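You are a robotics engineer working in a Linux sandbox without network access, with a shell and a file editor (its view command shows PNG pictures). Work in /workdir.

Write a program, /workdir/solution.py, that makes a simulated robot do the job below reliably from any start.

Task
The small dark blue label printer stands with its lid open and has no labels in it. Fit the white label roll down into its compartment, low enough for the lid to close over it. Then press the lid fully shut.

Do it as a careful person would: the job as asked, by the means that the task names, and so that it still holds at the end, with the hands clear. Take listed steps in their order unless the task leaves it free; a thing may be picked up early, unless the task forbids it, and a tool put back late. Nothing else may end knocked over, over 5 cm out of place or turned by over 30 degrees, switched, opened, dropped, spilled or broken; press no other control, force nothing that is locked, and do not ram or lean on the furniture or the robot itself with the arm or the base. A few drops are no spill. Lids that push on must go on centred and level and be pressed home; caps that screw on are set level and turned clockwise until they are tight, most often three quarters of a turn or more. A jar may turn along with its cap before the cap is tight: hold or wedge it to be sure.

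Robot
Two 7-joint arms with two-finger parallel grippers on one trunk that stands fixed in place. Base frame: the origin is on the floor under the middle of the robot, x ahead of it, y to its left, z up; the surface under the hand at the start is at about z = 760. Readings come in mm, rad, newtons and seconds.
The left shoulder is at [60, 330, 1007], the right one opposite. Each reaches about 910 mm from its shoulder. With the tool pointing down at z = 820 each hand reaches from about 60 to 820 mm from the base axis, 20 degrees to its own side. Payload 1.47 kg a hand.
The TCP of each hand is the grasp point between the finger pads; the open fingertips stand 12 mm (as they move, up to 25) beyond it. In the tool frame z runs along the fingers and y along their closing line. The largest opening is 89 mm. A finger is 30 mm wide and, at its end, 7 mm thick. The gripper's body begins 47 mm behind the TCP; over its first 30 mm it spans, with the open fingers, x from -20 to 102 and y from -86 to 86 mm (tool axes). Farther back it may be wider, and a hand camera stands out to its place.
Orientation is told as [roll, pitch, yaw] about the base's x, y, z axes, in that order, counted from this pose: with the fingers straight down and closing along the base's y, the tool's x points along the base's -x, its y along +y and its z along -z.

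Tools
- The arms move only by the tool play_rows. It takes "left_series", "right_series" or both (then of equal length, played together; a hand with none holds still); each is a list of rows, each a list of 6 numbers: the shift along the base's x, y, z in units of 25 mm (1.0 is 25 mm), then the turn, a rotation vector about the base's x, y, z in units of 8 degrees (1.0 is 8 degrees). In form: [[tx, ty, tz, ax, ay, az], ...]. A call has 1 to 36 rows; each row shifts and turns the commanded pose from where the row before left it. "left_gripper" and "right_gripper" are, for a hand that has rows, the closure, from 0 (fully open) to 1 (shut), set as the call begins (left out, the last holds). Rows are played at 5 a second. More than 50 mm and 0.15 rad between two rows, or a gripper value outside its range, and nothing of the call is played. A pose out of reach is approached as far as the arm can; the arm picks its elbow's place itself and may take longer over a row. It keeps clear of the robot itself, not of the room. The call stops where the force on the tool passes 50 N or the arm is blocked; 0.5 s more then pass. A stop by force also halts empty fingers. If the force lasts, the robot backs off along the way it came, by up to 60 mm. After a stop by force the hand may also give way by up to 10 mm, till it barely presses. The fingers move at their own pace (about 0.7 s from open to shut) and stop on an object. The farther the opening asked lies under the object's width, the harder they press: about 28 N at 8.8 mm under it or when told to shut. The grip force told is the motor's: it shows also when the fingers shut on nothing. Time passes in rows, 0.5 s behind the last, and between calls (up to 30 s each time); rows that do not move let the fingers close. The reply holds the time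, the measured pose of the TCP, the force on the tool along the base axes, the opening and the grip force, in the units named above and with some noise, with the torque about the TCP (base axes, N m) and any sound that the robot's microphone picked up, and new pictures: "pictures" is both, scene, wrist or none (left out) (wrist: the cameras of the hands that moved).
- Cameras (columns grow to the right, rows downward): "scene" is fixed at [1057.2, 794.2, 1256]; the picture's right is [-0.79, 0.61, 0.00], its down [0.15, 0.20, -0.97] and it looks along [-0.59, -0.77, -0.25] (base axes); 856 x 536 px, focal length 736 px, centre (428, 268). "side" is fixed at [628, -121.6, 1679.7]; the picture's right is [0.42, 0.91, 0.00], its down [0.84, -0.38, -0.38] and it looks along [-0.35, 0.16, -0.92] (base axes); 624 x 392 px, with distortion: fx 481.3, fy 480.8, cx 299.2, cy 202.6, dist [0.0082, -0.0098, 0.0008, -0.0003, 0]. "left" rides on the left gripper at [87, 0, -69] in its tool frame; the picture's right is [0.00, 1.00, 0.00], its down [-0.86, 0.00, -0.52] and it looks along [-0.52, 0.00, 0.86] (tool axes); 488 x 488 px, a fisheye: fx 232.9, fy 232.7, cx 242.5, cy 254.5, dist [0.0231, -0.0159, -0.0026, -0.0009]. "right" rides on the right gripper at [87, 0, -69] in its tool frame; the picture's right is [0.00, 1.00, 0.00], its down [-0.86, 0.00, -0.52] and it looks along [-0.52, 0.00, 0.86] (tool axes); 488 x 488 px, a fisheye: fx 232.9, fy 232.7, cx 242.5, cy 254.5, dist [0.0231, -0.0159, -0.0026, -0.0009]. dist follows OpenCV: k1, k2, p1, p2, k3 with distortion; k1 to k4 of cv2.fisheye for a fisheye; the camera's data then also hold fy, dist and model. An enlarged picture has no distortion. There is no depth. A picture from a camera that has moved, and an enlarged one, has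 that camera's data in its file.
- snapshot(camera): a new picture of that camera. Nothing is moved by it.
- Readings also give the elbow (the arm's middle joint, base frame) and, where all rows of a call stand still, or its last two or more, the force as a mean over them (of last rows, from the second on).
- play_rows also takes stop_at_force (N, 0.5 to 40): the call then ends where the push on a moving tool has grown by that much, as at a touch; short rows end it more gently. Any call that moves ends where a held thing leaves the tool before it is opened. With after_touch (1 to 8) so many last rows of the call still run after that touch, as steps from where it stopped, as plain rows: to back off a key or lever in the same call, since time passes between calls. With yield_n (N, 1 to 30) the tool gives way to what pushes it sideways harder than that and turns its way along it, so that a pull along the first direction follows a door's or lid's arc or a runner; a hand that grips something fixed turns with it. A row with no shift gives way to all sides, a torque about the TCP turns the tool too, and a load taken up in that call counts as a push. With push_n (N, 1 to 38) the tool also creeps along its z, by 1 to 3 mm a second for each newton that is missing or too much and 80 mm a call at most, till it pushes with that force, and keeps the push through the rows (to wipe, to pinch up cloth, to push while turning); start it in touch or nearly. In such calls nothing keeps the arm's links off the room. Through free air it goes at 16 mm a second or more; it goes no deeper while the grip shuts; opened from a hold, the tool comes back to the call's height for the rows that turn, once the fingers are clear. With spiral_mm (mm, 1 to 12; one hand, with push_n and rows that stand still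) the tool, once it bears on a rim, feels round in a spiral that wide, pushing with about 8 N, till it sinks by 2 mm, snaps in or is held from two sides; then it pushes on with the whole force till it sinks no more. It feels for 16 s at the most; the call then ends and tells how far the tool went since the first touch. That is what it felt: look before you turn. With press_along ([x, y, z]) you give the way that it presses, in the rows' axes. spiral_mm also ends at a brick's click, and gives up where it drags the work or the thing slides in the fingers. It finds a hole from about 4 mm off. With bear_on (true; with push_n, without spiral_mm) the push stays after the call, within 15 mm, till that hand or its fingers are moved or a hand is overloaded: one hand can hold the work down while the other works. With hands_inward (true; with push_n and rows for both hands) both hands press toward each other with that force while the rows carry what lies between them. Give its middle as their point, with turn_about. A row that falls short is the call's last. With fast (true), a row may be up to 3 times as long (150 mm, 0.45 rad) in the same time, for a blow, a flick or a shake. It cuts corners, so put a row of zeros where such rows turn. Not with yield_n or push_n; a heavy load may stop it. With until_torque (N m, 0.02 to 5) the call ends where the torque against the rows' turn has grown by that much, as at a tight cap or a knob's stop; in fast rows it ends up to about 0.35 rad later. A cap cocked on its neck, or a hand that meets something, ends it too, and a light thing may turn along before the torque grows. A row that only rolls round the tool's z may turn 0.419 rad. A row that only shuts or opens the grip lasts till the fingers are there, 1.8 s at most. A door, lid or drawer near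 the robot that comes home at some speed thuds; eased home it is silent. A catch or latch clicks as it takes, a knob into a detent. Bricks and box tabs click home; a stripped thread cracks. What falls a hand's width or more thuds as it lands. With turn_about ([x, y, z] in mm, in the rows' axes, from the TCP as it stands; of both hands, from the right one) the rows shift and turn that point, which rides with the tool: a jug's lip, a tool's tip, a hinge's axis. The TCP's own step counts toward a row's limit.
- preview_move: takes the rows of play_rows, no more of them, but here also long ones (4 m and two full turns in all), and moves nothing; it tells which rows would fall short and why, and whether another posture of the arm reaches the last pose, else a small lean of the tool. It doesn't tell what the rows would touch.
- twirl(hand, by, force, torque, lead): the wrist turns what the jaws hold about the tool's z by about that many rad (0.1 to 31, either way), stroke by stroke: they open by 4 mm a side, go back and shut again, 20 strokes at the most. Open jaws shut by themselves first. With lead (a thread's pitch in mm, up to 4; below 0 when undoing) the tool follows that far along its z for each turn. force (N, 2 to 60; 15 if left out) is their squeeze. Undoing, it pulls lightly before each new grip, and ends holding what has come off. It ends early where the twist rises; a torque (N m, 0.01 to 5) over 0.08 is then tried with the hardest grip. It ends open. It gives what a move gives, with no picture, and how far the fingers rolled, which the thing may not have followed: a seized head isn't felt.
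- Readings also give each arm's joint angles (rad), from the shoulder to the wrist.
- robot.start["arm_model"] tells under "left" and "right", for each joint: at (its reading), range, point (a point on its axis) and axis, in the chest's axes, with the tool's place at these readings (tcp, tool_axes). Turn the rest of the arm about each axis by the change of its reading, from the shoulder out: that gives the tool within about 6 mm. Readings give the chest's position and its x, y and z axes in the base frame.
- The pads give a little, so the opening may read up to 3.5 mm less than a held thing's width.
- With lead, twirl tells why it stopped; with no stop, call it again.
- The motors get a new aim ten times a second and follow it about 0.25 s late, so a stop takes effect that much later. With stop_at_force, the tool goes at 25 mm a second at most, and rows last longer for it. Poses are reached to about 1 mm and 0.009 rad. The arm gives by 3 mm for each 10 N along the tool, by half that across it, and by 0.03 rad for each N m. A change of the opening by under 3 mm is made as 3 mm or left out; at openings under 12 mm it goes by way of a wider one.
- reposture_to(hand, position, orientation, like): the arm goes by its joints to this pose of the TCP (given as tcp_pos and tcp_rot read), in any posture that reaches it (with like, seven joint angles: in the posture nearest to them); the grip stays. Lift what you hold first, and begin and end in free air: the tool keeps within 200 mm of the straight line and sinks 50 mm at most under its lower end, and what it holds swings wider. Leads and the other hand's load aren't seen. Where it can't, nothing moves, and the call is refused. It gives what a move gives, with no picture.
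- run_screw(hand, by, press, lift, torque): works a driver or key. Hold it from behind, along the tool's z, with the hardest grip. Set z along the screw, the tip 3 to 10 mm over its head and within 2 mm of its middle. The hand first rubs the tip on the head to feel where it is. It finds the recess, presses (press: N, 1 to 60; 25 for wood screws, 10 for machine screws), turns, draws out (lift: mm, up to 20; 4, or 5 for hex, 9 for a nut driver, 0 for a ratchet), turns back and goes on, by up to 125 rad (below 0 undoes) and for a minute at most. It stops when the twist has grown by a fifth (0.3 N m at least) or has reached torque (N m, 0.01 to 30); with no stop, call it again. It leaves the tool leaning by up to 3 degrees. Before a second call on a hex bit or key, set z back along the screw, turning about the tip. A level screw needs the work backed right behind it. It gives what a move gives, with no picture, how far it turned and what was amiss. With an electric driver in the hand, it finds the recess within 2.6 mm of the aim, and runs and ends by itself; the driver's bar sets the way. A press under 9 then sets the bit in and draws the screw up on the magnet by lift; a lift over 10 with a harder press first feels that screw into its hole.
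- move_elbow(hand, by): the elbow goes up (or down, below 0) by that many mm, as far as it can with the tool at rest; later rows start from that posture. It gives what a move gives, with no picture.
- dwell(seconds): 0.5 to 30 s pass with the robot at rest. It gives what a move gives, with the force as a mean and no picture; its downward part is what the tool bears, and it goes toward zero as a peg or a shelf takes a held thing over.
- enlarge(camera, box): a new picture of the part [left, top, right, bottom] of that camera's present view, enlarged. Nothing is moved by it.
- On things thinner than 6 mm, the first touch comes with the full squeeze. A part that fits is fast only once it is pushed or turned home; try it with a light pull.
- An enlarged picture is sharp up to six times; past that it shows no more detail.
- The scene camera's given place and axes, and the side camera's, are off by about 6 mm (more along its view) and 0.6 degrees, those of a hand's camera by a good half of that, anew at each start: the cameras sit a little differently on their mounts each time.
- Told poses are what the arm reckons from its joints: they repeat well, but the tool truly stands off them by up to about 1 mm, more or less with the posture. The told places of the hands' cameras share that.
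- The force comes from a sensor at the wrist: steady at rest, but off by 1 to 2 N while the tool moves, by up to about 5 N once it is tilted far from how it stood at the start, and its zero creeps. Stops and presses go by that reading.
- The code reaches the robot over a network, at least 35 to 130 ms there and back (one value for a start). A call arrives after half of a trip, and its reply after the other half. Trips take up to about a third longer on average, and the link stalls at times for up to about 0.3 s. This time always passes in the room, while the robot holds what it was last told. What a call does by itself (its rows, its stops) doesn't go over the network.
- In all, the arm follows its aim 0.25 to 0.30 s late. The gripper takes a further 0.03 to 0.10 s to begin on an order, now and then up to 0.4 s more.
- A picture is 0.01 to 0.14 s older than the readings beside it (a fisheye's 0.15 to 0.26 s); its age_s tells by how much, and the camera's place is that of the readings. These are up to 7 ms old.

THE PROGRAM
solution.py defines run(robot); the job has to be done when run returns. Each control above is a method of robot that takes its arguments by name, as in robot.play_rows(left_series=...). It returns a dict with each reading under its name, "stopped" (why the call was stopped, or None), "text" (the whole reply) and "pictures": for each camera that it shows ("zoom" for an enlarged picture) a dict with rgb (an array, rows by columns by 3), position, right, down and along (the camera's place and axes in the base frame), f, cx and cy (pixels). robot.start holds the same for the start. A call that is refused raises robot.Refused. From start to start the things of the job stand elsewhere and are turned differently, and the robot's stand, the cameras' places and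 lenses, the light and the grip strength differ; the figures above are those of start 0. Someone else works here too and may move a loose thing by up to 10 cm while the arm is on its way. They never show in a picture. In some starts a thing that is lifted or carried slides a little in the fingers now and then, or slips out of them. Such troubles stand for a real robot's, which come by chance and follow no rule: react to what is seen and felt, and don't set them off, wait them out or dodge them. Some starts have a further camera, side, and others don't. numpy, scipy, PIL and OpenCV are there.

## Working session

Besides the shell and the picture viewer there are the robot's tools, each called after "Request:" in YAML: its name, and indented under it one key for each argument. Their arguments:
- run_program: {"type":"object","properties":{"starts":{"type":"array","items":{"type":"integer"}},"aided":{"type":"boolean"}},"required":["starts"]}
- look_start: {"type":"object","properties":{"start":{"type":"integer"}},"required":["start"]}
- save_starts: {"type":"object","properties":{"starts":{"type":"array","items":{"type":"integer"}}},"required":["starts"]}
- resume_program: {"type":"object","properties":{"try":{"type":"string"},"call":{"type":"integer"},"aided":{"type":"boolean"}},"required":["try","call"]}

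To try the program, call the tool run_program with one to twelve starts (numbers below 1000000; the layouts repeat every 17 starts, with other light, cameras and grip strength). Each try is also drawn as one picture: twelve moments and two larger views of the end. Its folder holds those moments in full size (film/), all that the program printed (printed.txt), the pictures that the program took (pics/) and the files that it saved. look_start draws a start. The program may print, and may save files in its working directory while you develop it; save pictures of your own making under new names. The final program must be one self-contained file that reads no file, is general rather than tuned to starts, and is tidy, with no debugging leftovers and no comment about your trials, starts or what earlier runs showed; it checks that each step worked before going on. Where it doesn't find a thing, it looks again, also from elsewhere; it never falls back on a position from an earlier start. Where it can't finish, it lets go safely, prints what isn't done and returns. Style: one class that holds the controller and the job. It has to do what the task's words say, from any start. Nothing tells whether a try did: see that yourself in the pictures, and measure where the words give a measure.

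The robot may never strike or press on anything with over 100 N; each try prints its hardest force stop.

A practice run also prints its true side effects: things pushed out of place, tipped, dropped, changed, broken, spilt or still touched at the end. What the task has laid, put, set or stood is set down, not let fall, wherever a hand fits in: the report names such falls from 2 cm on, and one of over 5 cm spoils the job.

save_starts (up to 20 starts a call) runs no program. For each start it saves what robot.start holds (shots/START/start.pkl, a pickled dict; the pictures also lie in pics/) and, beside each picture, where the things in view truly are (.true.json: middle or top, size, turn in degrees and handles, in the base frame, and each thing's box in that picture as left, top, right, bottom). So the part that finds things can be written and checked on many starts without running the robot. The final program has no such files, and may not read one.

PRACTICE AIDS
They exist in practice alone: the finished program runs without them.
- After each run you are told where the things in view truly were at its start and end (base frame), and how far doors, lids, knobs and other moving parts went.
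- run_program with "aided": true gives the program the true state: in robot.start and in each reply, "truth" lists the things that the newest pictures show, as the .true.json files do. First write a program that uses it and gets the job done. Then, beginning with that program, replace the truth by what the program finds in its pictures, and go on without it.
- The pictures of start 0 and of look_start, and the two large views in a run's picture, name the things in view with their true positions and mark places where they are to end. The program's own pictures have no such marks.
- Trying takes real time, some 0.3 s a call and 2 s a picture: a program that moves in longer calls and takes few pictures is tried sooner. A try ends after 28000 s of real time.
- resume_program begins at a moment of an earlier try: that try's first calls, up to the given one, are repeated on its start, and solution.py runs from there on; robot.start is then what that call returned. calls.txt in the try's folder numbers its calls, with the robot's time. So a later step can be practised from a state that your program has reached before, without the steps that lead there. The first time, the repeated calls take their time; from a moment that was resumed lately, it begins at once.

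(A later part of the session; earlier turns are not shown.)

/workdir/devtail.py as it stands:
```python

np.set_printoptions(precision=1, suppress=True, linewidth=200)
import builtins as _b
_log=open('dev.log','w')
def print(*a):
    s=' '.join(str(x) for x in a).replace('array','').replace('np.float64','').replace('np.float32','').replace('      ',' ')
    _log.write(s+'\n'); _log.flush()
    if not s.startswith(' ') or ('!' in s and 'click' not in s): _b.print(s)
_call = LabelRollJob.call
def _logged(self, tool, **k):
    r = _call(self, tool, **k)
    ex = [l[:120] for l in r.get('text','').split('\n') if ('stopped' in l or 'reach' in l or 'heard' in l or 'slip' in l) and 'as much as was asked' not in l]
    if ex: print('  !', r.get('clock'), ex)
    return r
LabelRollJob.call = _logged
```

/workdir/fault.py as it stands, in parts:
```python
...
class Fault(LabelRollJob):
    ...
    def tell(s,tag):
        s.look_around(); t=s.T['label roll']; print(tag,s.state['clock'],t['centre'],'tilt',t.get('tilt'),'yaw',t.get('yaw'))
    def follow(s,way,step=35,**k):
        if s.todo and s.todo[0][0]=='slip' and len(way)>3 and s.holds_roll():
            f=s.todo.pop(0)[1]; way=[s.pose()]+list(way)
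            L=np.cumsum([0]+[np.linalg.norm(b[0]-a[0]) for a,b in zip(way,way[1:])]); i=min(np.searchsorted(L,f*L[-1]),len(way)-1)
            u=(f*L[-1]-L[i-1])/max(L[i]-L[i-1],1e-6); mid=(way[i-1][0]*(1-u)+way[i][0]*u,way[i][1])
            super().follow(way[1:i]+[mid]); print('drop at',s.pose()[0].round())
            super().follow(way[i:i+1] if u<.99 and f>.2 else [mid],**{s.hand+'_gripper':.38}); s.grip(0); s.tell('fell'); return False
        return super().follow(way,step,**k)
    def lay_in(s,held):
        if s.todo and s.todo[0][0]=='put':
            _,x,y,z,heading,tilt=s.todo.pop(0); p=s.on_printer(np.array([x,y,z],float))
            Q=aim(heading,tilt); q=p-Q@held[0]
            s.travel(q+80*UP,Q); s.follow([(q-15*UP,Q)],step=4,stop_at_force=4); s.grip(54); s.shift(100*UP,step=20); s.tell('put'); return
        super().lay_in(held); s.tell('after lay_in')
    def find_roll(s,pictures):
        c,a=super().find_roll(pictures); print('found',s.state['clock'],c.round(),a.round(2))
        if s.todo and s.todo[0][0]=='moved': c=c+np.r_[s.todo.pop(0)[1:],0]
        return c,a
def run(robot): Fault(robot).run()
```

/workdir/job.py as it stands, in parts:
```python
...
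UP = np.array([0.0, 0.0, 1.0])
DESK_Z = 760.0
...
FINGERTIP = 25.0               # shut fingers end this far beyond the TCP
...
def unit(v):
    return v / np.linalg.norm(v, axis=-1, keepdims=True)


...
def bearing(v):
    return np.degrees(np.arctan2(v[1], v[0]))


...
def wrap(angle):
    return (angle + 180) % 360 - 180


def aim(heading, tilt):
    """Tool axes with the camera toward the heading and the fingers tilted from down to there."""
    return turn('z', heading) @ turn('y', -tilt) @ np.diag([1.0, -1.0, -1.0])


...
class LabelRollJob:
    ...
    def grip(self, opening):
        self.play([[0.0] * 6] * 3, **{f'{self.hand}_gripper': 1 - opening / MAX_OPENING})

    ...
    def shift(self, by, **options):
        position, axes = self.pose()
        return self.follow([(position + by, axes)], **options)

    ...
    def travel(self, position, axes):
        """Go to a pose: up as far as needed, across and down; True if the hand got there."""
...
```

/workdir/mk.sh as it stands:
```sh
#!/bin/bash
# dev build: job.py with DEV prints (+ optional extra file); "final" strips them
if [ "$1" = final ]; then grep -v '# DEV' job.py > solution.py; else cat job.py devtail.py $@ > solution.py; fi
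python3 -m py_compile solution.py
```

Request:
run_program:
  starts: [1,5,7,10,8,0]
  aided: true

```text
start 1: the program ran to its end; ended at 169 s after 88 calls; force stops 0; side effects: none; picture: runs/013_start1/film.png
truly, at the start (base frame, mm): label roll middle [581.0, 173.0, 788.0], turned 93.0 degrees; label printer roll bay top [513.0, -30.0, 775.0], turned 90.0 degrees; label printer cover middle [427.0, -30.0, 887.0], turned to 105.0 degrees (shut 0.0, open 105.0); label printer plug middle [395.0, 110.0, 805.0], turned 90.0 degrees; label printer cord middle [431.0, 55.0, 768.0]; card scanner plug middle [395.0, -210.0, 805.0], turned 90.0 degrees; label printer print key middle [598.0, -15.0, 823.0], slid to -0.0 (shut 0.0, open 2.0); label printer middle [597.0, -30.0, 795.0], turned 90.0 degrees; tablet dock middle [530.0, 350.0, 787.0], turned 90.0 degrees; tablet dock contact pins middle [510.0, 350.0, 774.0], slid to -0.0 (shut 0.0, open 3.0); copier plug middle [395.0, -380.0, 805.0], turned 90.0 degrees
truly, at the end (base frame, mm): label roll middle [508.0, -27.0, 799.0], turned 176.0 degrees; label printer cover middle [512.0, -30.0, 842.0], turned to -0.0 degrees (shut 0.0, open 105.0); label printer print key middle [598.0, -15.0, 823.0], slid to -0.0 (shut 0.0, open 2.0); label printer middle [597.0, -30.0, 795.0], turned 90.0 degrees; label printer cord middle [431.0, 55.0, 768.0]; label printer plug middle [395.0, 110.0, 805.0], turned 90.0 degrees; card scanner cord middle [637.0, -202.0, 764.0]; card scanner plug middle [395.0, -210.0, 805.0], turned 90.0 degrees; copier plug middle [395.0, -380.0, 805.0], turned 90.0 degrees; card scanner middle [902.0, -90.0, 796.0], turned 90.0 degrees; card scanner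 scan key middle [928.0, -88.0, 823.0], slid to -0.0 (shut 0.0, open 2.0); expired licence middle [870.0, 150.0, 760.0], turned 85.0 degrees; banded bundle of forms middle [150.0, -670.0, 992.0], turned 90.0 degrees; tablet dock middle [530.0, 350.0, 787.0], turned 90.0 degrees; tablet dock contact pins middle [510.0, 350.0, 774.0], slid to -0.0 (shut 0.0, open 3.0); copier cord middle [540.0, -423.0, 767.0]
truly, parts that move: label printer cover turns from 0 (shut) to 105 (open) degrees: 105 at the start, -0 to 105 on the way, -0 at the end; label printer print key slides from 0 (shut) to 2 (open) mm: -0 at the start, -0 to -0 on the way, -0 at the end; tablet dock contact pins slides from 0 (shut) to 3 (open) mm: -0 at the start, -0 to -0 on the way, -0 at the end; card scanner scan key slides from 0 (shut) to 2 (open) mm: -0 at the start, -0 to -0 on the way, -0 at the end
layout 1 [('slip', 0.85)]
found 16.8 [582. 174. 787.] [ 0. -0.  1.]
drop at [528.  18. 907.]
fell 37.6 [507.0, -41.0, 803.0] tilt 0 yaw 174.0
after lay_in 37.6 [507.0, -41.0, 803.0] tilt 0 yaw 174.0
found 102.0 [562. 112. 788.] [-0. -0.  1.]
after lay_in 131.8 [508.0, -27.0, 799.0] tilt 90 yaw 176.0
Done: the roll lies in its bay and the lid is latched.

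start 5: the program ran to its end; ended at 177 s after 88 calls; force stops 0; side effects: none; picture: runs/013_start5/film.png
truly, at the start (base frame, mm): label roll middle [512.0, 128.0, 788.0], turned -23.0 degrees; label printer roll bay top [513.0, -80.0, 775.0], turned 90.0 degrees; label printer cover middle [427.0, -80.0, 887.0], turned to 105.0 degrees (shut 0.0, open 105.0); label printer plug middle [395.0, 60.0, 805.0], turned 90.0 degrees; label printer cord middle [431.0, 5.0, 768.0]; card scanner plug middle [395.0, -260.0, 805.0], turned 90.0 degrees; tablet dock middle [530.0, 300.0, 787.0], turned 90.0 degrees; tablet dock plug middle [395.0, 430.0, 805.0], turned 90.0 degrees; label printer print key middle [598.0, -65.0, 823.0], slid to -0.0 (shut 0.0, open 2.0); tablet dock cord middle [438.0, 392.0, 767.0]; label printer middle [598.0, -80.0, 795.0], turned 90.0 degrees
truly, at the end (base frame, mm): label roll middle [510.0, -76.0, 799.0], turned 177.0 degrees; label printer roll bay top [513.0, -80.0, 775.0], turned 90.0 degrees; label printer cover middle [512.0, -80.0, 842.0], turned to -0.0 degrees (shut 0.0, open 105.0); label printer print key middle [598.0, -65.0, 823.0], slid to -0.0 (shut 0.0, open 2.0); label printer middle [598.0, -80.0, 795.0], turned 90.0 degrees; label printer cord middle [431.0, 5.0, 768.0]; card scanner cord middle [637.0, -252.0, 764.0]; label printer plug middle [395.0, 60.0, 805.0], turned 90.0 degrees; card scanner plug middle [395.0, -260.0, 805.0], turned 90.0 degrees; copier plug middle [395.0, -430.0, 805.0], turned 90.0 degrees; card scanner middle [903.0, -140.0, 796.0], turned 90.0 degrees; card scanner scan key middle [928.0, -138.0, 823.0], slid to -0.0 (shut 0.0, open 2.0); expired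 licence middle [870.0, 100.0, 760.0], turned 85.0 degrees; tablet dock middle [530.0, 300.0, 787.0], turned 90.0 degrees; copier cord middle [540.0, -472.0, 767.0]; banded bundle of forms middle [150.0, -720.0, 992.0], turned 90.0 degrees
truly, parts that move: label printer cover turns from 0 (shut) to 105 (open) degrees: 105 at the start, -0 to 105 on the way, -0 at the end; label printer print key slides from 0 (shut) to 2 (open) mm: -0 at the start, -0 to -0 on the way, -0 at the end; tablet dock contact pins slides from 0 (shut) to 3 (open) mm: -0 at the start, -0 to -0 on the way, -0 at the end; card scanner scan key slides from 0 (shut) to 2 (open) mm: -0 at the start, -0 to -0 on the way, -0 at the end
layout 5 [('slip', 0.8)]
found 18.2 [513. 128. 789.] [-0.  0.  1.]
drop at [516. -18. 909.]
fell 39.3 [506.0, -94.0, 803.0] tilt 0 yaw 70.0
after lay_in 39.3 [506.0, -94.0, 803.0] tilt 0 yaw 70.0
found 106.4 [564.  61. 789.] [-0.  0.  1.]
after lay_in 137.8 [510.0, -76.0, 799.0] tilt 90 yaw 177.0
Done: the roll lies in its bay and the lid is latched.

start 7: the program ran to its end; ended at 77 s after 38 calls; force stops 0; side effects: none; picture: runs/013_start7/film.png
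truly, at the start (base frame, mm): label roll middle [515.0, 165.0, 788.0], turned 0.0 degrees; label printer roll bay top [463.0, -30.0, 775.0], turned 90.0 degrees; label printer cover middle [377.0, -30.0, 887.0], turned to 105.0 degrees (shut 0.0, open 105.0); card scanner plug middle [345.0, -210.0, 805.0], turned 90.0 degrees; label printer plug middle [345.0, 110.0, 805.0], turned 90.0 degrees; label printer print key middle [548.0, -15.0, 823.0], slid to -0.0 (shut 0.0, open 2.0); label printer middle [547.0, -30.0, 795.0], turned 90.0 degrees; label printer cord middle [381.0, 55.0, 768.0]; copier plug middle [345.0, -380.0, 805.0], turned 90.0 degrees; tablet dock middle [480.0, 350.0, 787.0], turned 90.0 degrees; tablet dock contact pins middle [460.0, 350.0, 774.0], slid to -0.0 (shut 0.0, open 3.0); card scanner cord middle [587.0, -202.0, 764.0]
truly, at the end (base frame, mm): label roll middle [473.0, -22.0, 799.0], turned -1.0 degrees; label printer roll bay top [463.0, -30.0, 775.0], turned 90.0 degrees; label printer cover middle [462.0, -30.0, 842.0], turned to -0.0 degrees (shut 0.0, open 105.0); label printer print key middle [548.0, -15.0, 823.0], slid to -0.0 (shut 0.0, open 2.0); label printer middle [548.0, -30.0, 795.0], turned 90.0 degrees; label printer cord middle [381.0, 55.0, 768.0]; card scanner cord middle [587.0, -202.0, 764.0]; label printer plug middle [345.0, 110.0, 805.0], turned 90.0 degrees; card scanner plug middle [345.0, -210.0, 805.0], turned 90.0 degrees; copier plug middle [345.0, -380.0, 805.0], turned 90.0 degrees; card scanner middle [852.0, -90.0, 796.0], turned 90.0 degrees; card scanner scan key middle [878.0, -88.0, 823.0], slid to -0.0 (shut 0.0, open 2.0); expired licence middle [820.0, 150.0, 760.0], turned 85.0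 degrees; tablet dock middle [480.0, 350.0, 787.0], turned 90.0 degrees; copier cord middle [490.0, -423.0, 767.0]; tablet dock contact pins middle [460.0, 350.0, 774.0], slid to -0.0 (shut 0.0, open 3.0)
truly, parts that move: label printer cover turns from 0 (shut) to 105 (open) degrees: 105 at the start, -0 to 105 on the way, -0 at the end; label printer print key slides from 0 (shut) to 2 (open) mm: -0 at the start, -0 to -0 on the way, -0 at the end; tablet dock contact pins slides from 0 (shut) to 3 (open) mm: -0 at the start, -0 to -0 on the way, -0 at the end; card scanner scan key slides from 0 (shut) to 2 (open) mm: -0 at the start, -0 to -0 on the way, -0 at the end
layout 7 [('slip', 0.9)]
found 16.1 [519. 163. 791.] [0. 0. 1.]
drop at [476.  -4. 912.]
fell 36.9 [473.0, -22.0, 799.0] tilt 90 yaw -1.0
after lay_in 36.9 [473.0, -22.0, 799.0] tilt 90 yaw -1.0
Done: the roll lies in its bay and the lid is latched.

start 10: the program ran to its end; ended at 180 s after 91 calls; force stops 0; side effects: none; picture: runs/013_start10/film.png
truly, at the start (base frame, mm): label roll middle [584.0, 132.0, 788.0], turned -21.0 degrees; label printer roll bay top [463.0, -30.0, 775.0], turned 90.0 degrees; label printer cover middle [377.0, -30.0, 887.0], turned to 105.0 degrees (shut 0.0, open 105.0); card scanner plug middle [345.0, -210.0, 805.0], turned 90.0 degrees; label printer plug middle [345.0, 110.0, 805.0], turned 90.0 degrees; label printer print key middle [548.0, -15.0, 823.0], slid to -0.0 (shut 0.0, open 2.0); label printer middle [547.0, -30.0, 795.0], turned 90.0 degrees; label printer cord middle [381.0, 55.0, 768.0]; copier plug middle [345.0, -380.0, 805.0], turned 90.0 degrees; card scanner cord middle [587.0, -202.0, 764.0];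 tablet dock middle [480.0, 350.0, 787.0], turned 90.0 degrees; tablet dock contact pins middle [460.0, 350.0, 774.0], slid to -0.0 (shut 0.0, open 3.0)
truly, at the end (base frame, mm): label roll middle [461.0, -28.0, 799.0], turned 179.0 degrees; label printer roll bay top [463.0, -30.0, 775.0], turned 90.0 degrees; label printer cover middle [462.0, -30.0, 842.0], turned to -0.0 degrees (shut 0.0, open 105.0); label printer print key middle [548.0, -15.0, 823.0], slid to -0.0 (shut 0.0, open 2.0); label printer middle [548.0, -30.0, 795.0], turned 90.0 degrees; label printer cord middle [381.0, 55.0, 768.0]; card scanner cord middle [587.0, -202.0, 764.0]; label printer plug middle [345.0, 110.0, 805.0], turned 90.0 degrees; card scanner plug middle [345.0, -210.0, 805.0], turned 90.0 degrees; copier plug middle [345.0, -380.0, 805.0], turned 90.0 degrees; card scanner middle [852.0, -90.0, 796.0], turned 90.0 degrees; card scanner scan key middle [878.0, -88.0, 823.0], slid to -0.0 (shut 0.0, open 2.0); expired licence middle [820.0, 150.0, 760.0], turned 85.0 degrees; copier cord middle [490.0, -423.0, 767.0]; tablet dock middle [480.0, 350.0, 787.0], turned 90.0 degrees; banded bundle of forms middle [100.0, -670.0, 992.0], turned 90.0 degrees
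truly, parts that move: label printer cover turns from 0 (shut) to 105 (open) degrees: 105 at the start, -0 to 105 on the way, -0 at the end; label printer print key slides from 0 (shut) to 2 (open) mm: -0 at the start, -0 to -0 on the way, -0 at the end; tablet dock contact pins slides from 0 (shut) to 3 (open) mm: -0 at the start, -0 to -0 on the way, -0 at the end; card scanner scan key slides from 0 (shut) to 2 (open) mm: -0 at the start, -0 to -0 on the way, -0 at the end
layout 10 [('slip', 0.75)]
found 17.0 [582. 126. 794.] [ 0. -0.  1.]
drop at [499.  25. 915.]
fell 38.1 [454.0, -14.0, 803.0] tilt 0 yaw 16.0
after lay_in 38.1 [454.0, -14.0, 803.0] tilt 0 yaw 16.0
found 107.4 [510.  97. 795.] [0. 0. 1.]
after lay_in 141.7 [461.0, -28.0, 799.0] tilt 90 yaw 179.0
Done: the roll lies in its bay and the lid is latched.

start 8: the program ran to its end; ended at 79 s after 38 calls; force stops 0; side effects: none; picture: runs/013_start8/film.png
truly, at the start (base frame, mm): label roll middle [607.0, 152.0, 788.0], turned -163.0 degrees; label printer roll bay top [563.0, -30.0, 775.0], turned 90.0 degrees; label printer cover middle [477.0, -30.0, 887.0], turned to 105.0 degrees (shut 0.0, open 105.0); card scanner plug middle [445.0, -210.0, 805.0], turned 90.0 degrees; label printer plug middle [445.0, 110.0, 805.0], turned 90.0 degrees; copier plug middle [445.0, -380.0, 805.0], turned 90.0 degrees
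truly, at the end (base frame, mm): label roll middle [554.0, -17.0, 799.0], turned 174.0 degrees; label printer cover middle [562.0, -30.0, 842.0], turned to -0.0 degrees (shut 0.0, open 105.0); label printer print key middle [648.0, -15.0, 823.0], slid to -0.0 (shut 0.0, open 2.0); label printer middle [648.0, -30.0, 795.0], turned 90.0 degrees; label printer cord middle [481.0, 55.0, 768.0]; card scanner cord middle [687.0, -202.0, 764.0]; label printer plug middle [445.0, 110.0, 805.0], turned 90.0 degrees; card scanner plug middle [445.0, -210.0, 805.0], turned 90.0 degrees; copier plug middle [445.0, -380.0, 805.0], turned 90.0 degrees; card scanner middle [953.0, -90.0, 796.0], turned 90.0 degrees; banded bundle of forms middle [200.0, -670.0, 992.0], turned 90.0 degrees; card scanner scan key middle [978.0, -88.0, 823.0], slid to -0.0 (shut 0.0, open 2.0); expired licence middle [920.0, 150.0, 760.0], turned 85.0 degrees; tablet dock middle [580.0, 350.0, 787.0], turned 90.0 degrees; copier cord middle [590.0, -422.0, 767.0]; tablet dock contact pins middle [560.0, 350.0, 774.0], slid to -0.0 (shut 0.0, open 3.0)
truly, parts that move: label printer cover turns from 0 (shut) to 105 (open) degrees: 105 at the start, -0 to 105 on the way, -0 at the end; label printer print key slides from 0 (shut) to 2 (open) mm: -0 at the start, -0 to -0 on the way, -0 at the end; tablet dock contact pins slides from 0 (shut) to 3 (open) mm: -0 at the start, -0 to -0 on the way, -0 at the end; card scanner scan key slides from 0 (shut) to 2 (open) mm: -0 at the start, -0 to -0 on the way, -0 at the end
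layout 8 [('slip', 0.95)]
found 16.3 [605. 150. 790.] [-0.  0.  1.]
drop at [567. -18. 910.]
  ! 35.9 ['heard: thud']
fell 37.6 [554.0, -17.0, 799.0] tilt 90 yaw 174.0
after lay_in 37.6 [554.0, -17.0, 799.0] tilt 90 yaw 174.0
Done: the roll lies in its bay and the lid is latched.

start 0: the program ran to its end; ended at 90 s after 39 calls; force stops 0; side effects: none; picture: runs/013_start0/film.png
truly, at the start (base frame, mm): label roll middle [561.0, 22.0, 788.0], turned -47.0 degrees; label printer roll bay top [513.0, -80.0, 775.0], turned 90.0 degrees; label printer cover middle [427.0, -80.0, 887.0], turned to 105.0 degrees (shut 0.0, open 105.0); card scanner plug middle [395.0, -260.0, 805.0], turned 90.0 degrees; label printer plug middle [395.0, 60.0, 805.0], turned 90.0 degrees; label printer middle [598.0, -80.0, 795.0], turned 90.0 degrees; label printer print key middle [598.0, -65.0, 823.0], slid to -0.0 (shut 0.0, open 2.0); label printer cord middle [431.0, 5.0, 768.0]; copier plug middle [395.0, -430.0, 805.0], turned 90.0 degrees; tablet dock middle [530.0, 300.0, 787.0], turned 90.0 degrees; tablet dock contact pins middle [510.0, 300.0, 774.0], slid to -0.0 (shut 0.0, open 3.0)
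truly, at the end (base frame, mm): label roll middle [513.0, -78.0, 799.0], turned 177.0 degrees; label printer roll bay top [513.0, -79.0, 775.0], turned 90.0 degrees; label printer cover middle [512.0, -79.0, 842.0], turned to -0.0 degrees (shut 0.0, open 105.0); label printer print key middle [598.0, -64.0, 823.0], slid to -0.0 (shut 0.0, open 2.0); label printer middle [598.0, -79.0, 795.0], turned 90.0 degrees; label printer cord middle [431.0, 5.0, 768.0]; label printer plug middle [395.0, 60.0, 805.0], turned 90.0 degrees; card scanner cord middle [637.0, -252.0, 764.0]; card scanner plug middle [395.0, -260.0, 805.0], turned 90.0 degrees; copier plug middle [395.0, -430.0, 805.0], turned 90.0 degrees; card scanner middle [903.0, -140.0, 796.0], turned 90.0 degrees; card scanner scan key middle [928.0, -138.0, 823.0], slid to -0.0 (shut 0.0, open 2.0); expired licence middle [870.0, 100.0, 760.0], turned 85.0 degrees; tablet dock middle [530.0, 300.0, 787.0], turned 90.0 degrees; tablet dock contact pins middle [510.0, 300.0, 774.0], slid to -0.0 (shut 0.0, open 3.0); copier cord middle [540.0, -472.0, 767.0]
truly, parts that move: label printer cover turns from 0 (shut) to 105 (open) degrees: 105 at the start, -0 to 105 on the way, -0 at the end; label printer print key slides from 0 (shut) to 2 (open) mm: -0 at the start, -0 to -0 on the way, -0 at the end; tablet dock contact pins slides from 0 (shut) to 3 (open) mm: -0 at the start, -0 to -0 on the way, -0 at the end; card scanner scan key slides from 0 (shut) to 2 (open) mm: -0 at the start, -0 to -0 on the way, -0 at the end
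layout 0 []
found 17.5 [559.  21. 791.] [0. 0. 1.]
after lay_in 50.9 [513.0, -78.0, 799.0] tilt 90 yaw 177.0
Done: the roll lies in its bay and the lid is latched.
```

View /workdir/runs/013_start1/film.png

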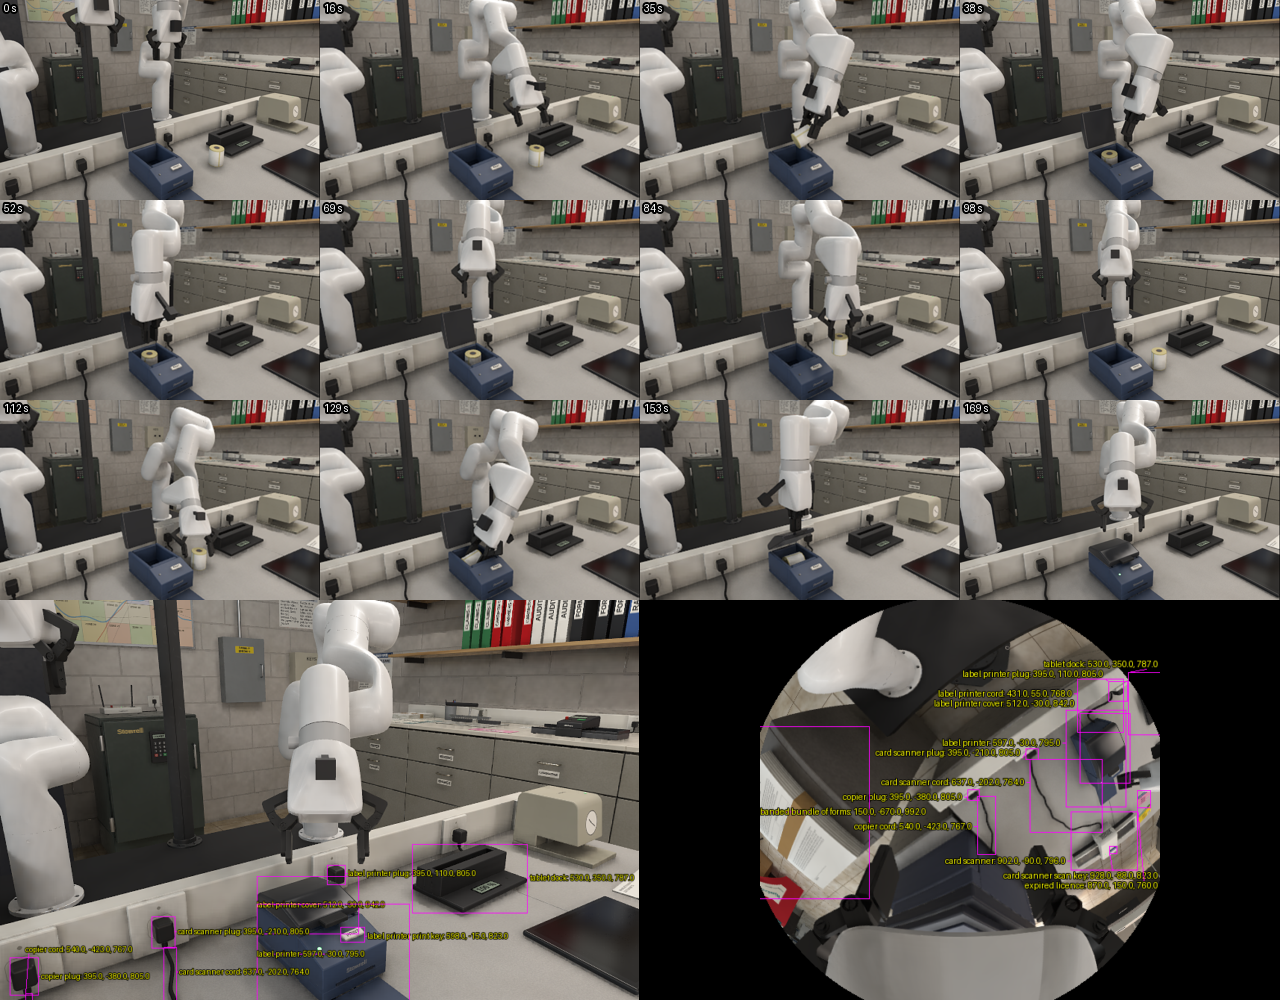

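```bash
cd /workdir && cat runs/013_start1/dev.log | cut -c1-200
```

```text
layout 1 [('slip', 0.85)]
 fit_printer [512.8 -29.3 759.1] 0.3 [(0.95), (1.0)]
 bay 0 0 
 confirm [582. 167. 788.] [((0.5), ([581.9, 173.7, 787.2]), ([ 0., -0.,  1.]))]
found 16.8 [582. 174. 787.] [ 0. -0.  1.]
 grasp cost 0.4 left [569. 174. 808.] 0 45 75.4
 near [581.9 173.7 787.2] [(([581.2, 173.9, 787.1]), ([-0.,  0.,  1.]))]
 held [-5.8  0.6 24.1] [ 0.7 -0.  -0.7] 0.23 True
drop at [528.  18. 907.]
fell 37.6 [507.0, -41.0, 803.0] tilt 0 yaw 174.0
after lay_in 37.6 [507.0, -41.0, 803.0] tilt 0 yaw 174.0
 fit_printer [512.7 -29.4 759.2] 0.3 [(0.92), (1.0)]
 bay 24 436 [ -5.3 -11.2  70. ]
 bay touch [0.3 0.7 2.8] False
 fit_printer [512.6 -29.5 759.1] 0.3 [(0.95), (1.0)]
 bay 36 433 [-0.6 -1.9 70. ]
 bay touch [  0.5   0.2 -11. ] True
 fit_printer [512.5 -29.4 759.1] 0.2 [(0.9), (0.99)]
 bay 0 0 
 confirm [561. 112. 788.] [((0.5), ([561.8, 111.7, 787.9]), ([-0., -0.,  1.]))]
found 102.0 [562. 112. 788.] [-0. -0.  1.]
 grasp cost 0.0 left [551. 118. 809.] -30 45 75.4
 near [561.8 111.7 787.9] [(([562.1, 111.3, 788.1]), ([-0., -0.,  1.]))]
 held [-5.3  0.6 24.1] [ 0.7 -0.  -0.7] 0.23 True
 held [-4.  -2.9 27.8] [ 0.7  0.  -0.8] 0.52 True
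 fit_printer [509.1 -30.8 757.9] -0.2 [(0.95), (0.86)]
 contact [-0.1 -0.  -2.9] [-0.3, -0.3, 1.3]
after lay_in 131.8 [508.0, -27.0, 799.0] tilt 90 yaw 176.0
 fit_printer [512.6 -29.1 758.9] 0.2 [(0.81), (0.97)]
 bay 543 74 [-4.   2.9 70. ]
  ! 159.2 ['heard: click']
 lid touch [ 0.8 -1.   0.9] True
 lid push [ 2.1 -2.2 -0.5] False
 lamp 113
Done: the roll lies in its bay and the lid is latched.
```

```bash
cd /workdir && python3 - <<'EOF'
s=open('fault.py').read()
s=s.replace("""s.shift(100*UP,step=20); s.tell('put'); return
""","""s.shift(100*UP,step=20); s.tell('put')
            if s.todo and s.todo[0][0]=='nudge':
                d=np.r_[s.todo.pop(0)[1:],0.]; c=np.array(s.T['label roll']['centre']); c[2]=DESK_Z+14+FINGERTIP
                Q=aim(bearing(d)+90 if abs(wrap(bearing(d)+90))<=90 else bearing(d)-90,0); s.grip(0); a=c-unit(d)*48
                s.travel(a+90*UP,Q); s.follow([(a,Q)],step=8,stop_at_force=4); s.follow([(a+d+unit(d)*17,Q)],step=2,stop_at_force=2); s.shift(-unit(d)*5+90*UP,step=10); s.tell('nudged')
            return
        if s.todo and s.todo[0][0]=='pmoved':
            s.printer=(s.printer[0]+np.r_[s.todo[0][1:3],0],s.printer[1]+s.todo[0][3]); s.todo.pop(0)
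""")
open('fault.py','w').write(s)
EOF
cat > tmp/scen.py <<'EOF'
SCEN={3:[('put',30,120,28,0,-30),('nudge',0,-41)],
      4:[('put',20,92,28,90,-30)],
      6:[('put',10,215,28,0,-30),('nudge',0,36)],
      9:[('put',-40,170,28,0,-30),('nudge',-50,0)],
      13:[('put',60,-130,28,-20,-30)],
      11:[('moved',70,-70),('pmoved',40,60,10)]}
EOF
./mk.sh fault.py tmp/scen.py
```

```text
(no output)
```

Request:
run_program:
  starts: [3,4,6,9,13,11]
  aided: true

```text
start 3: the program ran to its end; ended at 189 s after 105 calls; force stops 0; side effects: none; picture: runs/014_start3/film.png
truly, at the start (base frame, mm): label roll middle [685.0, 253.0, 788.0], turned 94.0 degrees; label printer roll bay top [563.0, -130.0, 775.0], turned 90.0 degrees; label printer cover middle [477.0, -130.0, 887.0], turned to 105.0 degrees (shut 0.0, open 105.0); card scanner plug middle [445.0, -310.0, 805.0], turned 90.0 degrees; copier plug middle [445.0, -480.0, 805.0], turned 90.0 degrees; label printer plug middle [445.0, 10.0, 805.0], turned 90.0 degrees; label printer middle [648.0, -130.0, 795.0], turned 90.0 degrees; label printer cord middle [481.0, -45.0, 768.0]; label printer print key middle [648.0, -115.0, 823.0], slid to -0.0 (shut 0.0, open 2.0); tablet dock plug middle [445.0, 380.0, 805.0], turned 90.0 degrees; tablet dock middle [580.0, 250.0, 787.0], turned 90.0 degrees; tablet dock contact pins middle [560.0, 250.0, 774.0], slid to -0.0 (shut 0.0, open 3.0); tablet dock cord middle [488.0, 342.0, 767.0]
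truly, at the end (base frame, mm): label roll middle [556.0, -132.0, 799.0], turned -1.0 degrees; label printer roll bay top [564.0, -130.0, 775.0], turned 90.0 degrees; label printer cover middle [563.0, -130.0, 842.0], turned to -0.0 degrees (shut 0.0, open 105.0); label printer print key middle [649.0, -115.0, 823.0], slid to -0.0 (shut 0.0, open 2.0); label printer middle [648.0, -130.0, 795.0], turned 90.0 degrees; card scanner cord middle [687.0, -302.0, 764.0]; label printer cord middle [482.0, -45.0, 768.0]; card scanner plug middle [445.0, -310.0, 805.0], turned 90.0 degrees; label printer plug middle [445.0, 10.0, 805.0], turned 90.0 degrees; card scanner middle [953.0, -190.0, 796.0], turned 90.0 degrees; copier plug middle [445.0, -480.0, 805.0], turned 90.0 degrees; tablet dock plug middle [445.0, 380.0, 805.0], turned 90.0 degrees; card scanner scan key middle [978.0, -188.0, 823.0], slid to -0.0 (shut 0.0, open 2.0); copier cord middle [590.0, -522.0, 767.0]; expired licence middle [920.0, 50.0, 760.0], turned 85.0 degrees; tablet dock cord middle [488.0, 342.0, 767.0]
truly, parts that move: label printer cover turns from 0 (shut) to 105 (open) degrees: 105 at the start, -0 to 105 on the way, -0 at the end; label printer print key slides from 0 (shut) to 2 (open) mm: -0 at the start, -0 to -0 on the way, -0 at the end; tablet dock contact pins slides from 0 (shut) to 3 (open) mm: -0 at the start, -0 to -0 on the way, -0 at the end; card scanner scan key slides from 0 (shut) to 2 (open) mm: -0 at the start, -0 to -0 on the way, -0 at the end
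layout 3 [('put', 30, 120, 28, 0, -30), ('nudge', 0, -41)]
found 17.6 [687. 256. 789.] [-0.  0.  1.]
  ! 34.0 ['left hand out of reach, approached as far as the arm can: row 12 (row 12: the arm is stretched; short by 17.0 mm and 0.0']
  ! 35.5 ['left hand out of reach, approached as far as the arm can: row 4 (row 4: the arm is stretched; short by 4.0 mm and 0.017 ']
  ! 37.8 ['left hand out of reach, approached as far as the arm can: row 1 (row 1: the arm is stretched; short by 9.0 mm and 0.0 ra']
put 37.8 [627.0, 27.0, 784.0] tilt 90 yaw 85.0
nudged 55.0 [625.0, -19.0, 784.0] tilt 90 yaw -91.0
found 70.6 [631. -16. 783.] [-1.  0.  0.]
after lay_in 91.2 [618.0, 12.0, 784.0] tilt 90 yaw -30.0
found 116.1 [622.  15. 782.] [-0.5 -0.9  0. ]
after lay_in 145.8 [556.0, -132.0, 799.0] tilt 90 yaw -1.0
Done: the roll lies in its bay and the lid is latched.

start 4: the program ran to its end; ended at 89 s after 50 calls; force stops 0; side effects: none; picture: runs/014_start4/film.png
truly, at the start (base frame, mm): label roll middle [632.0, 190.0, 788.0], turned 97.0 degrees; label printer roll bay top [513.0, -80.0, 775.0], turned 90.0 degrees; label printer cover middle [427.0, -80.0, 887.0], turned to 105.0 degrees (shut 0.0, open 105.0); mail time stamp middle [540.0, 650.0, 830.0], turned 90.0 degrees; mail time stamp plug middle [395.0, 730.0, 805.0], turned 90.0 degrees; mail time stamp cord middle [425.0, 704.0, 770.0]; tablet dock plug middle [395.0, 430.0, 805.0], turned 90.0 degrees; card scanner plug middle [395.0, -260.0, 805.0], turned 90.0 degrees; tablet dock cord middle [438.0, 392.0, 767.0]; label printer plug middle [395.0, 60.0, 805.0], turned 90.0 degrees; label printer print key middle [598.0, -65.0, 823.0], slid to -0.0 (shut 0.0, open 2.0); label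 printer middle [598.0, -80.0, 795.0], turned 90.0 degrees; label printer cord middle [431.0, 5.0, 768.0]; letter middle [750.0, 630.0, 762.0], turned 93.0 degrees
truly, at the end (base frame, mm): label roll middle [536.0, 17.0, 784.0], turned -179.0 degrees; label printer roll bay top [513.0, -80.0, 775.0], turned 90.0 degrees; label printer cover middle [427.0, -80.0, 887.0], turned to 105.0 degrees (shut 0.0, open 105.0); claims tablet middle [780.0, 330.0, 765.0], turned 174.0 degrees; expired licence middle [870.0, 100.0, 760.0], turned 85.0 degrees; tablet dock middle [530.0, 300.0, 787.0], turned 90.0 degrees; tablet dock contact pins middle [510.0, 300.0, 774.0], slid to -0.0 (shut 0.0, open 3.0); vehicle registration card middle [970.0, 100.0, 760.0], turned 98.0 degrees; card scanner plug middle [395.0, -260.0, 805.0], turned 90.0 degrees; copier plug middle [395.0, -430.0, 805.0], turned 90.0 degrees; label printer print key middle [598.0, -65.0, 823.0], slid to -0.0 (shut 0.0, open 2.0); tablet dock cord middle [438.0, 392.0, 767.0]; letter middle [750.0, 630.0, 762.0], turned 93.0 degrees; tablet dock plug middle [395.0, 430.0, 805.0], turned 90.0 degrees; rotary card file knob middle [930.0, 653.0, 842.0], turned to 0.0 degrees (shut 0.0, open 300.0); banded bundle of forms middle [150.0, -720.0, 992.0], turned 90.0 degrees
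truly, parts that move: label printer cover turns from 0 (shut) to 105 (open) degrees: 105 at the start, 105 to 105 on the way, 105 at the end; label printer print key slides from 0 (shut) to 2 (open) mm: -0 at the start, -0 to -0 on the way, -0 at the end; tablet dock contact pins slides from 0 (shut) to 3 (open) mm: -0 at the start, -0 to -0 on the way, -0 at the end; card scanner scan key slides from 0 (shut) to 2 (open) mm: -0 at the start, -0 to -0 on the way, -0 at the end; rotary card file knob turns from 0 (shut) to 300 (open) degrees: 0 at the start, 0 to 0 on the way, 0 at the end
layout 4 [('put', 20, 92, 28, 90, -30)]
found 19.9 [633. 191. 789.] [ 0. -0.  1.]
put 46.3 [536.0, 17.0, 784.0] tilt 90 yaw -179.0
Not done: the roll is not loaded and the lid is not shut (the label roll was not found).

start 6: the program ran to its end; ended at 132 s after 80 calls; force stops 0; side effects: none; picture: runs/014_start6/film.png
truly, at the start (base frame, mm): label roll middle [671.0, 194.0, 788.0], turned -138.0 degrees; label printer roll bay top [463.0, -30.0, 775.0], turned 90.0 degrees; label printer cover middle [377.0, -30.0, 887.0], turned to 105.0 degrees (shut 0.0, open 105.0); label printer plug middle [345.0, 110.0, 805.0], turned 90.0 degrees; card scanner plug middle [345.0, -210.0, 805.0], turned 90.0 degrees; label printer cord middle [381.0, 55.0, 768.0]; tablet dock middle [480.0, 350.0, 787.0], turned 90.0 degrees; tablet dock contact pins middle [460.0, 350.0, 774.0], slid to -0.0 (shut 0.0, open 3.0); label printer print key middle [548.0, -15.0, 823.0], slid to -0.0 (shut 0.0, open 2.0); label printer middle [548.0, -30.0, 795.0], turned 90.0 degrees; tablet dock plug middle [345.0, 480.0, 805.0], turned 90.0 degrees; copier plug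 middle [345.0, -380.0, 805.0], turned 90.0 degrees
truly, at the end (base frame, mm): label roll middle [510.0, 110.0, 784.0], turned -26.0 degrees; label printer roll bay top [463.0, -30.0, 775.0], turned 90.0 degrees; label printer cover middle [377.0, -30.0, 887.0], turned to 105.0 degrees (shut 0.0, open 105.0); claims tablet middle [730.0, 380.0, 765.0], turned 174.0 degrees; expired licence middle [820.0, 150.0, 760.0], turned 85.0 degrees; vehicle registration card middle [920.0, 150.0, 760.0], turned 98.0 degrees; copier plug middle [345.0, -380.0, 805.0], turned 90.0 degrees; card scanner plug middle [345.0, -210.0, 805.0], turned 90.0 degrees; tablet dock middle [480.0, 350.0, 787.0], turned 90.0 degrees; tablet dock contact pins middle [460.0, 350.0, 775.0], slid to -0.0 (shut 0.0, open 3.0); label printer print key middle [548.0, -15.0, 823.0], slid to -0.0 (shut 0.0, open 2.0); card scanner scan key middle [878.0, -88.0, 823.0], slid to -0.0 (shut 0.0, open 2.0); card scanner middle [853.0, -90.0, 796.0], turned 90.0 degrees; banded bundle of forms middle [100.0, -670.0, 992.0], turned 90.0 degrees; copier cord middle [490.0, -422.0, 767.0]; label printer middle [548.0, -30.0, 795.0], turned 90.0 degrees
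truly, parts that move: label printer cover turns from 0 (shut) to 105 (open) degrees: 105 at the start, 105 to 105 on the way, 105 at the end; tablet dock contact pins slides from 0 (shut) to 3 (open) mm: -0 at the start, -0 to -0 on the way, -0 at the end; label printer print key slides from 0 (shut) to 2 (open) mm: -0 at the start, -0 to -0 on the way, -0 at the end; card scanner scan key slides from 0 (shut) to 2 (open) mm: -0 at the start, -0 to -0 on the way, -0 at the end
layout 6 [('put', 10, 215, 28, 0, -30), ('nudge', 0, 36)]
found 17.6 [670. 193. 788.] [-0. -0.  1.]
put 41.8 [475.0, 185.0, 784.0] tilt 90 yaw -89.0
nudged 58.2 [476.0, 220.0, 784.0] tilt 90 yaw -90.0
found 72.4 [478. 219. 790.] [ 1. -0.  0.]
after lay_in 93.5 [510.0, 110.0, 784.0] tilt 90 yaw -26.0
Not done: the roll is not loaded and the lid is not shut (the label roll was not found).

start 9: the program ran to its end; ended at 163 s after 95 calls; force stops 0; side effects: none; picture: runs/014_start9/film.png
truly, at the start (base frame, mm): label roll middle [649.0, 133.0, 788.0], turned -39.0 degrees; label printer roll bay top [513.0, -30.0, 775.0], turned 90.0 degrees; label printer cover middle [427.0, -30.0, 887.0], turned to 105.0 degrees (shut 0.0, open 105.0); card scanner plug middle [395.0, -210.0, 805.0], turned 90.0 degrees; label printer plug middle [395.0, 110.0, 805.0], turned 90.0 degrees; copier plug middle [395.0, -380.0, 805.0], turned 90.0 degrees; label printer middle [598.0, -30.0, 795.0], turned 90.0 degrees; label printer print key middle [598.0, -15.0, 823.0], slid to -0.0 (shut 0.0, open 2.0); label printer cord middle [431.0, 55.0, 768.0]; tablet dock middle [530.0, 350.0, 787.0], turned 90.0 degrees; tablet dock contact pins middle [510.0, 350.0, 774.0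], slid to -0.0 (shut 0.0, open 3.0); card scanner cord middle [637.0, -202.0, 764.0]
truly, at the end (base frame, mm): label roll middle [420.0, 146.0, 784.0], turned -91.0 degrees; label printer roll bay top [513.0, -30.0, 775.0], turned 90.0 degrees; label printer cover middle [427.0, -30.0, 887.0], turned to 105.0 degrees (shut 0.0, open 105.0); claims tablet middle [780.0, 380.0, 765.0], turned 174.0 degrees; expired licence middle [870.0, 150.0, 760.0], turned 85.0 degrees; vehicle registration card middle [970.0, 150.0, 760.0], turned 98.0 degrees; tablet dock middle [530.0, 350.0, 787.0], turned 90.0 degrees; copier plug middle [395.0, -380.0, 805.0], turned 90.0 degrees; label printer print key middle [598.0, -15.0, 823.0], slid to -0.0 (shut 0.0, open 2.0); card scanner plug middle [395.0, -210.0, 805.0], turned 90.0 degrees; banded bundle of forms middle [150.0, -670.0, 992.0], turned 90.0 degrees; label printer middle [598.0, -30.0, 795.0], turned 90.0 degrees; card scanner scan key middle [928.0, -88.0, 823.0], slid to -0.0 (shut 0.0, open 2.0); card scanner middle [903.0, -90.0, 796.0], turned 90.0 degrees; label printer plug middle [395.0, 110.0, 805.0], turned 90.0 degrees
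truly, parts that move: label printer cover turns from 0 (shut) to 105 (open) degrees: 105 at the start, 105 to 105 on the way, 105 at the end; label printer print key slides from 0 (shut) to 2 (open) mm: -0 at the start, -0 to -0 on the way, -0 at the end; tablet dock contact pins slides from 0 (shut) to 3 (open) mm: -0 at the start, -0 to -0 on the way, -0 at the end; card scanner scan key slides from 0 (shut) to 2 (open) mm: -0 at the start, -0 to -0 on the way, -0 at the end
layout 9 [('put', -40, 170, 28, 0, -30), ('nudge', -50, 0)]
found 18.0 [650. 138. 787.] [-0.  0.  1.]
put 44.4 [479.0, 146.0, 784.0] tilt 90 yaw -91.0
nudged 65.4 [420.0, 146.0, 784.0] tilt 90 yaw -91.0
found 82.2 [421. 151. 787.] [ 1. -0.  0.]
found 106.4 [421. 152. 787.] [ 1. -0.  0.]
  ! 146.6 ['left hand out of reach, approached as far as the arm can: row 7 (row 7: joint 4 at its end (1 is at the shoulder); short']
  ! 156.9 ['left hand out of reach, approached as far as the arm can: row 6 (row 6: joint 1 at its end (1 is at the shoulder); short']
Not done: the roll is not loaded and the lid is not shut (the label roll was not found).

start 13: the program ran to its end; ended at 219 s after 120 calls; force stops 0; side effects: none; picture: runs/014_start13/film.png
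truly, at the start (base frame, mm): label roll middle [695.0, 151.0, 788.0], turned 2.0 degrees; label printer roll bay top [513.0, -80.0, 775.0], turned 90.0 degrees; label printer cover middle [427.0, -80.0, 887.0], turned to 105.0 degrees (shut 0.0, open 105.0); card scanner plug middle [395.0, -260.0, 805.0], turned 90.0 degrees; label printer plug middle [395.0, 60.0, 805.0], turned 90.0 degrees; label printer middle [598.0, -80.0, 795.0], turned 90.0 degrees; label printer print key middle [598.0, -65.0, 823.0], slid to -0.0 (shut 0.0, open 2.0); label printer cord middle [431.0, 5.0, 768.0]; copier plug middle [395.0, -430.0, 805.0], turned 90.0 degrees; tablet dock middle [530.0, 300.0, 787.0], turned 90.0 degrees; tablet dock contact pins middle [510.0, 300.0, 774.0], slid to -0.0 (shut 0.0, open 3.0); tablet dock plug middle [395.0, 430.0, 805.0], turned 90.0 degrees; card scanner cord middle [637.0, -252.0, 764.0]
truly, at the end (base frame, mm): label roll middle [507.0, -81.0, 799.0], turned -1.0 degrees; label printer cover middle [513.0, -80.0, 842.0], turned to -0.0 degrees (shut 0.0, open 105.0); label printer print key middle [599.0, -65.0, 823.0], slid to -0.0 (shut 0.0, open 2.0); label printer middle [598.0, -80.0, 795.0], turned 90.0 degrees; label printer cord middle [432.0, 5.0, 768.0]; card scanner cord middle [637.0, -252.0, 764.0]; label printer plug middle [395.0, 60.0, 805.0], turned 90.0 degrees; card scanner plug middle [395.0, -260.0, 805.0], turned 90.0 degrees; copier plug middle [395.0, -430.0, 805.0], turned 90.0 degrees; card scanner middle [903.0, -140.0, 796.0], turned 90.0 degrees; card scanner scan key middle [928.0, -138.0, 823.0], slid to -0.0 (shut 0.0, open 2.0); expired licence middle [870.0, 100.0, 760.0], turned 85.0 degrees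; tablet dock middle [530.0, 300.0, 787.0], turned 90.0 degrees; tablet dock contact pins middle [510.0, 300.0, 774.0], slid to -0.0 (shut 0.0, open 3.0); copier cord middle [540.0, -472.0, 767.0]; banded bundle of forms middle [150.0, -720.0, 992.0], turned 90.0 degrees
truly, parts that move: label printer cover turns from 0 (shut) to 105 (open) degrees: 105 at the start, -0 to 105 on the way, -0 at the end; label printer print key slides from 0 (shut) to 2 (open) mm: -0 at the start, -0 to -0 on the way, -0 at the end; tablet dock contact pins slides from 0 (shut) to 3 (open) mm: -0 at the start, -0 to -0 on the way, -0 at the end; card scanner scan key slides from 0 (shut) to 2 (open) mm: -0 at the start, -0 to -0 on the way, -0 at the end
layout 13 [('put', 60, -130, 28, -20, -30)]
found 17.6 [698. 154. 787.] [0. 0. 1.]
  ! 35.4 ['left hand out of reach, approached as far as the arm can: row 12 (row 12: the arm is stretched; short by 19.0 mm and 0.0']
  ! 36.4 ['left hand out of reach, approached as far as the arm can: row 2 (row 2: the arm is stretched; short by 5.0 mm and 0.017 ']
  ! 38.7 ['left hand out of reach, approached as far as the arm can: row 1 (row 1: the arm is stretched; short by 9.0 mm and 0.0 ra']
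put 38.7 [705.0, -14.0, 784.0] tilt 90 yaw -85.0
found 48.2 [710. -11. 782.] [-1.  -0.1  0. ]
after lay_in 138.3 [569.0, 64.0, 784.0] tilt 90 yaw -118.0
found 151.2 [574.  66. 786.] [ 0.9 -0.5  0. ]
after lay_in 181.0 [507.0, -81.0, 799.0] tilt 90 yaw -1.0
Done: the roll lies in its bay and the lid is latched.

start 11: the program ran to its end; ended at 119 s after 58 calls; force stops 0; side effects: none; picture: runs/014_start11/film.png
truly, at the start (base frame, mm): label roll middle [715.0, 85.0, 788.0], turned 143.0 degrees; label printer roll bay top [513.0, -80.0, 775.0], turned 90.0 degrees; label printer cover middle [427.0, -80.0, 887.0], turned to 105.0 degrees (shut 0.0, open 105.0); label printer plug middle [395.0, 60.0, 805.0], turned 90.0 degrees; card scanner plug middle [395.0, -260.0, 805.0], turned 90.0 degrees; label printer cord middle [431.0, 5.0, 768.0]; tablet dock middle [530.0, 300.0, 787.0], turned 90.0 degrees; tablet dock contact pins middle [510.0, 300.0, 774.0], slid to -0.0 (shut 0.0, open 3.0); tablet dock plug middle [395.0, 430.0, 805.0], turned 90.0 degrees; label printer print key middle [598.0, -65.0, 823.0], slid to -0.0 (shut 0.0, open 2.0); tablet dock cord middle [438.0, 392.0, 767.0]; label printer middle [598.0, -80.0, 795.0], turned 90.0 degrees
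truly, at the end (base frame, mm): label roll middle [508.0, -76.0, 799.0], turned 177.0 degrees; label printer roll bay top [513.0, -80.0, 775.0], turned 90.0 degrees; label printer cover middle [512.0, -80.0, 842.0], turned to -0.0 degrees (shut 0.0, open 105.0); label printer print key middle [598.0, -65.0, 823.0], slid to -0.0 (shut 0.0, open 2.0); label printer middle [598.0, -80.0, 795.0], turned 90.0 degrees; label printer cord middle [431.0, 5.0, 768.0]; card scanner cord middle [637.0, -252.0, 764.0]; label printer plug middle [395.0, 60.0, 805.0], turned 90.0 degrees; card scanner plug middle [395.0, -260.0, 805.0], turned 90.0 degrees; copier plug middle [395.0, -430.0, 805.0], turned 90.0 degrees; card scanner middle [903.0, -140.0, 796.0], turned 90.0 degrees; card scanner scan key middle [928.0, -138.0, 823.0], slid to -0.0 (shut 0.0, open 2.0); expired licence middle [870.0, 100.0, 760.0], turned 85.0 degrees; tablet dock middle [530.0, 300.0, 787.0], turned 90.0 degrees; tablet dock contact pins middle [510.0, 300.0, 774.0], slid to -0.0 (shut 0.0, open 3.0); copier cord middle [540.0, -472.0, 767.0]
truly, parts that move: label printer cover turns from 0 (shut) to 105 (open) degrees: 105 at the start, -0 to 105 on the way, -0 at the end; tablet dock contact pins slides from 0 (shut) to 3 (open) mm: -0 at the start, -0 to -0 on the way, -0 at the end; label printer print key slides from 0 (shut) to 2 (open) mm: -0 at the start, -0 to -0 on the way, -0 at the end; card scanner scan key slides from 0 (shut) to 2 (open) mm: -0 at the start, -0 to -0 on the way, -0 at the end
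layout 11 [('moved', 70, -70), ('pmoved', 40, 60, 10)]
found 17.1 [715.  83. 790.] [ 0. -0.  1.]
found 32.8 [715.  83. 790.] [-0.  0.  1.]
after lay_in 81.5 [508.0, -76.0, 799.0] tilt 90 yaw 177.0
Done: the roll lies in its bay and the lid is latched.
```

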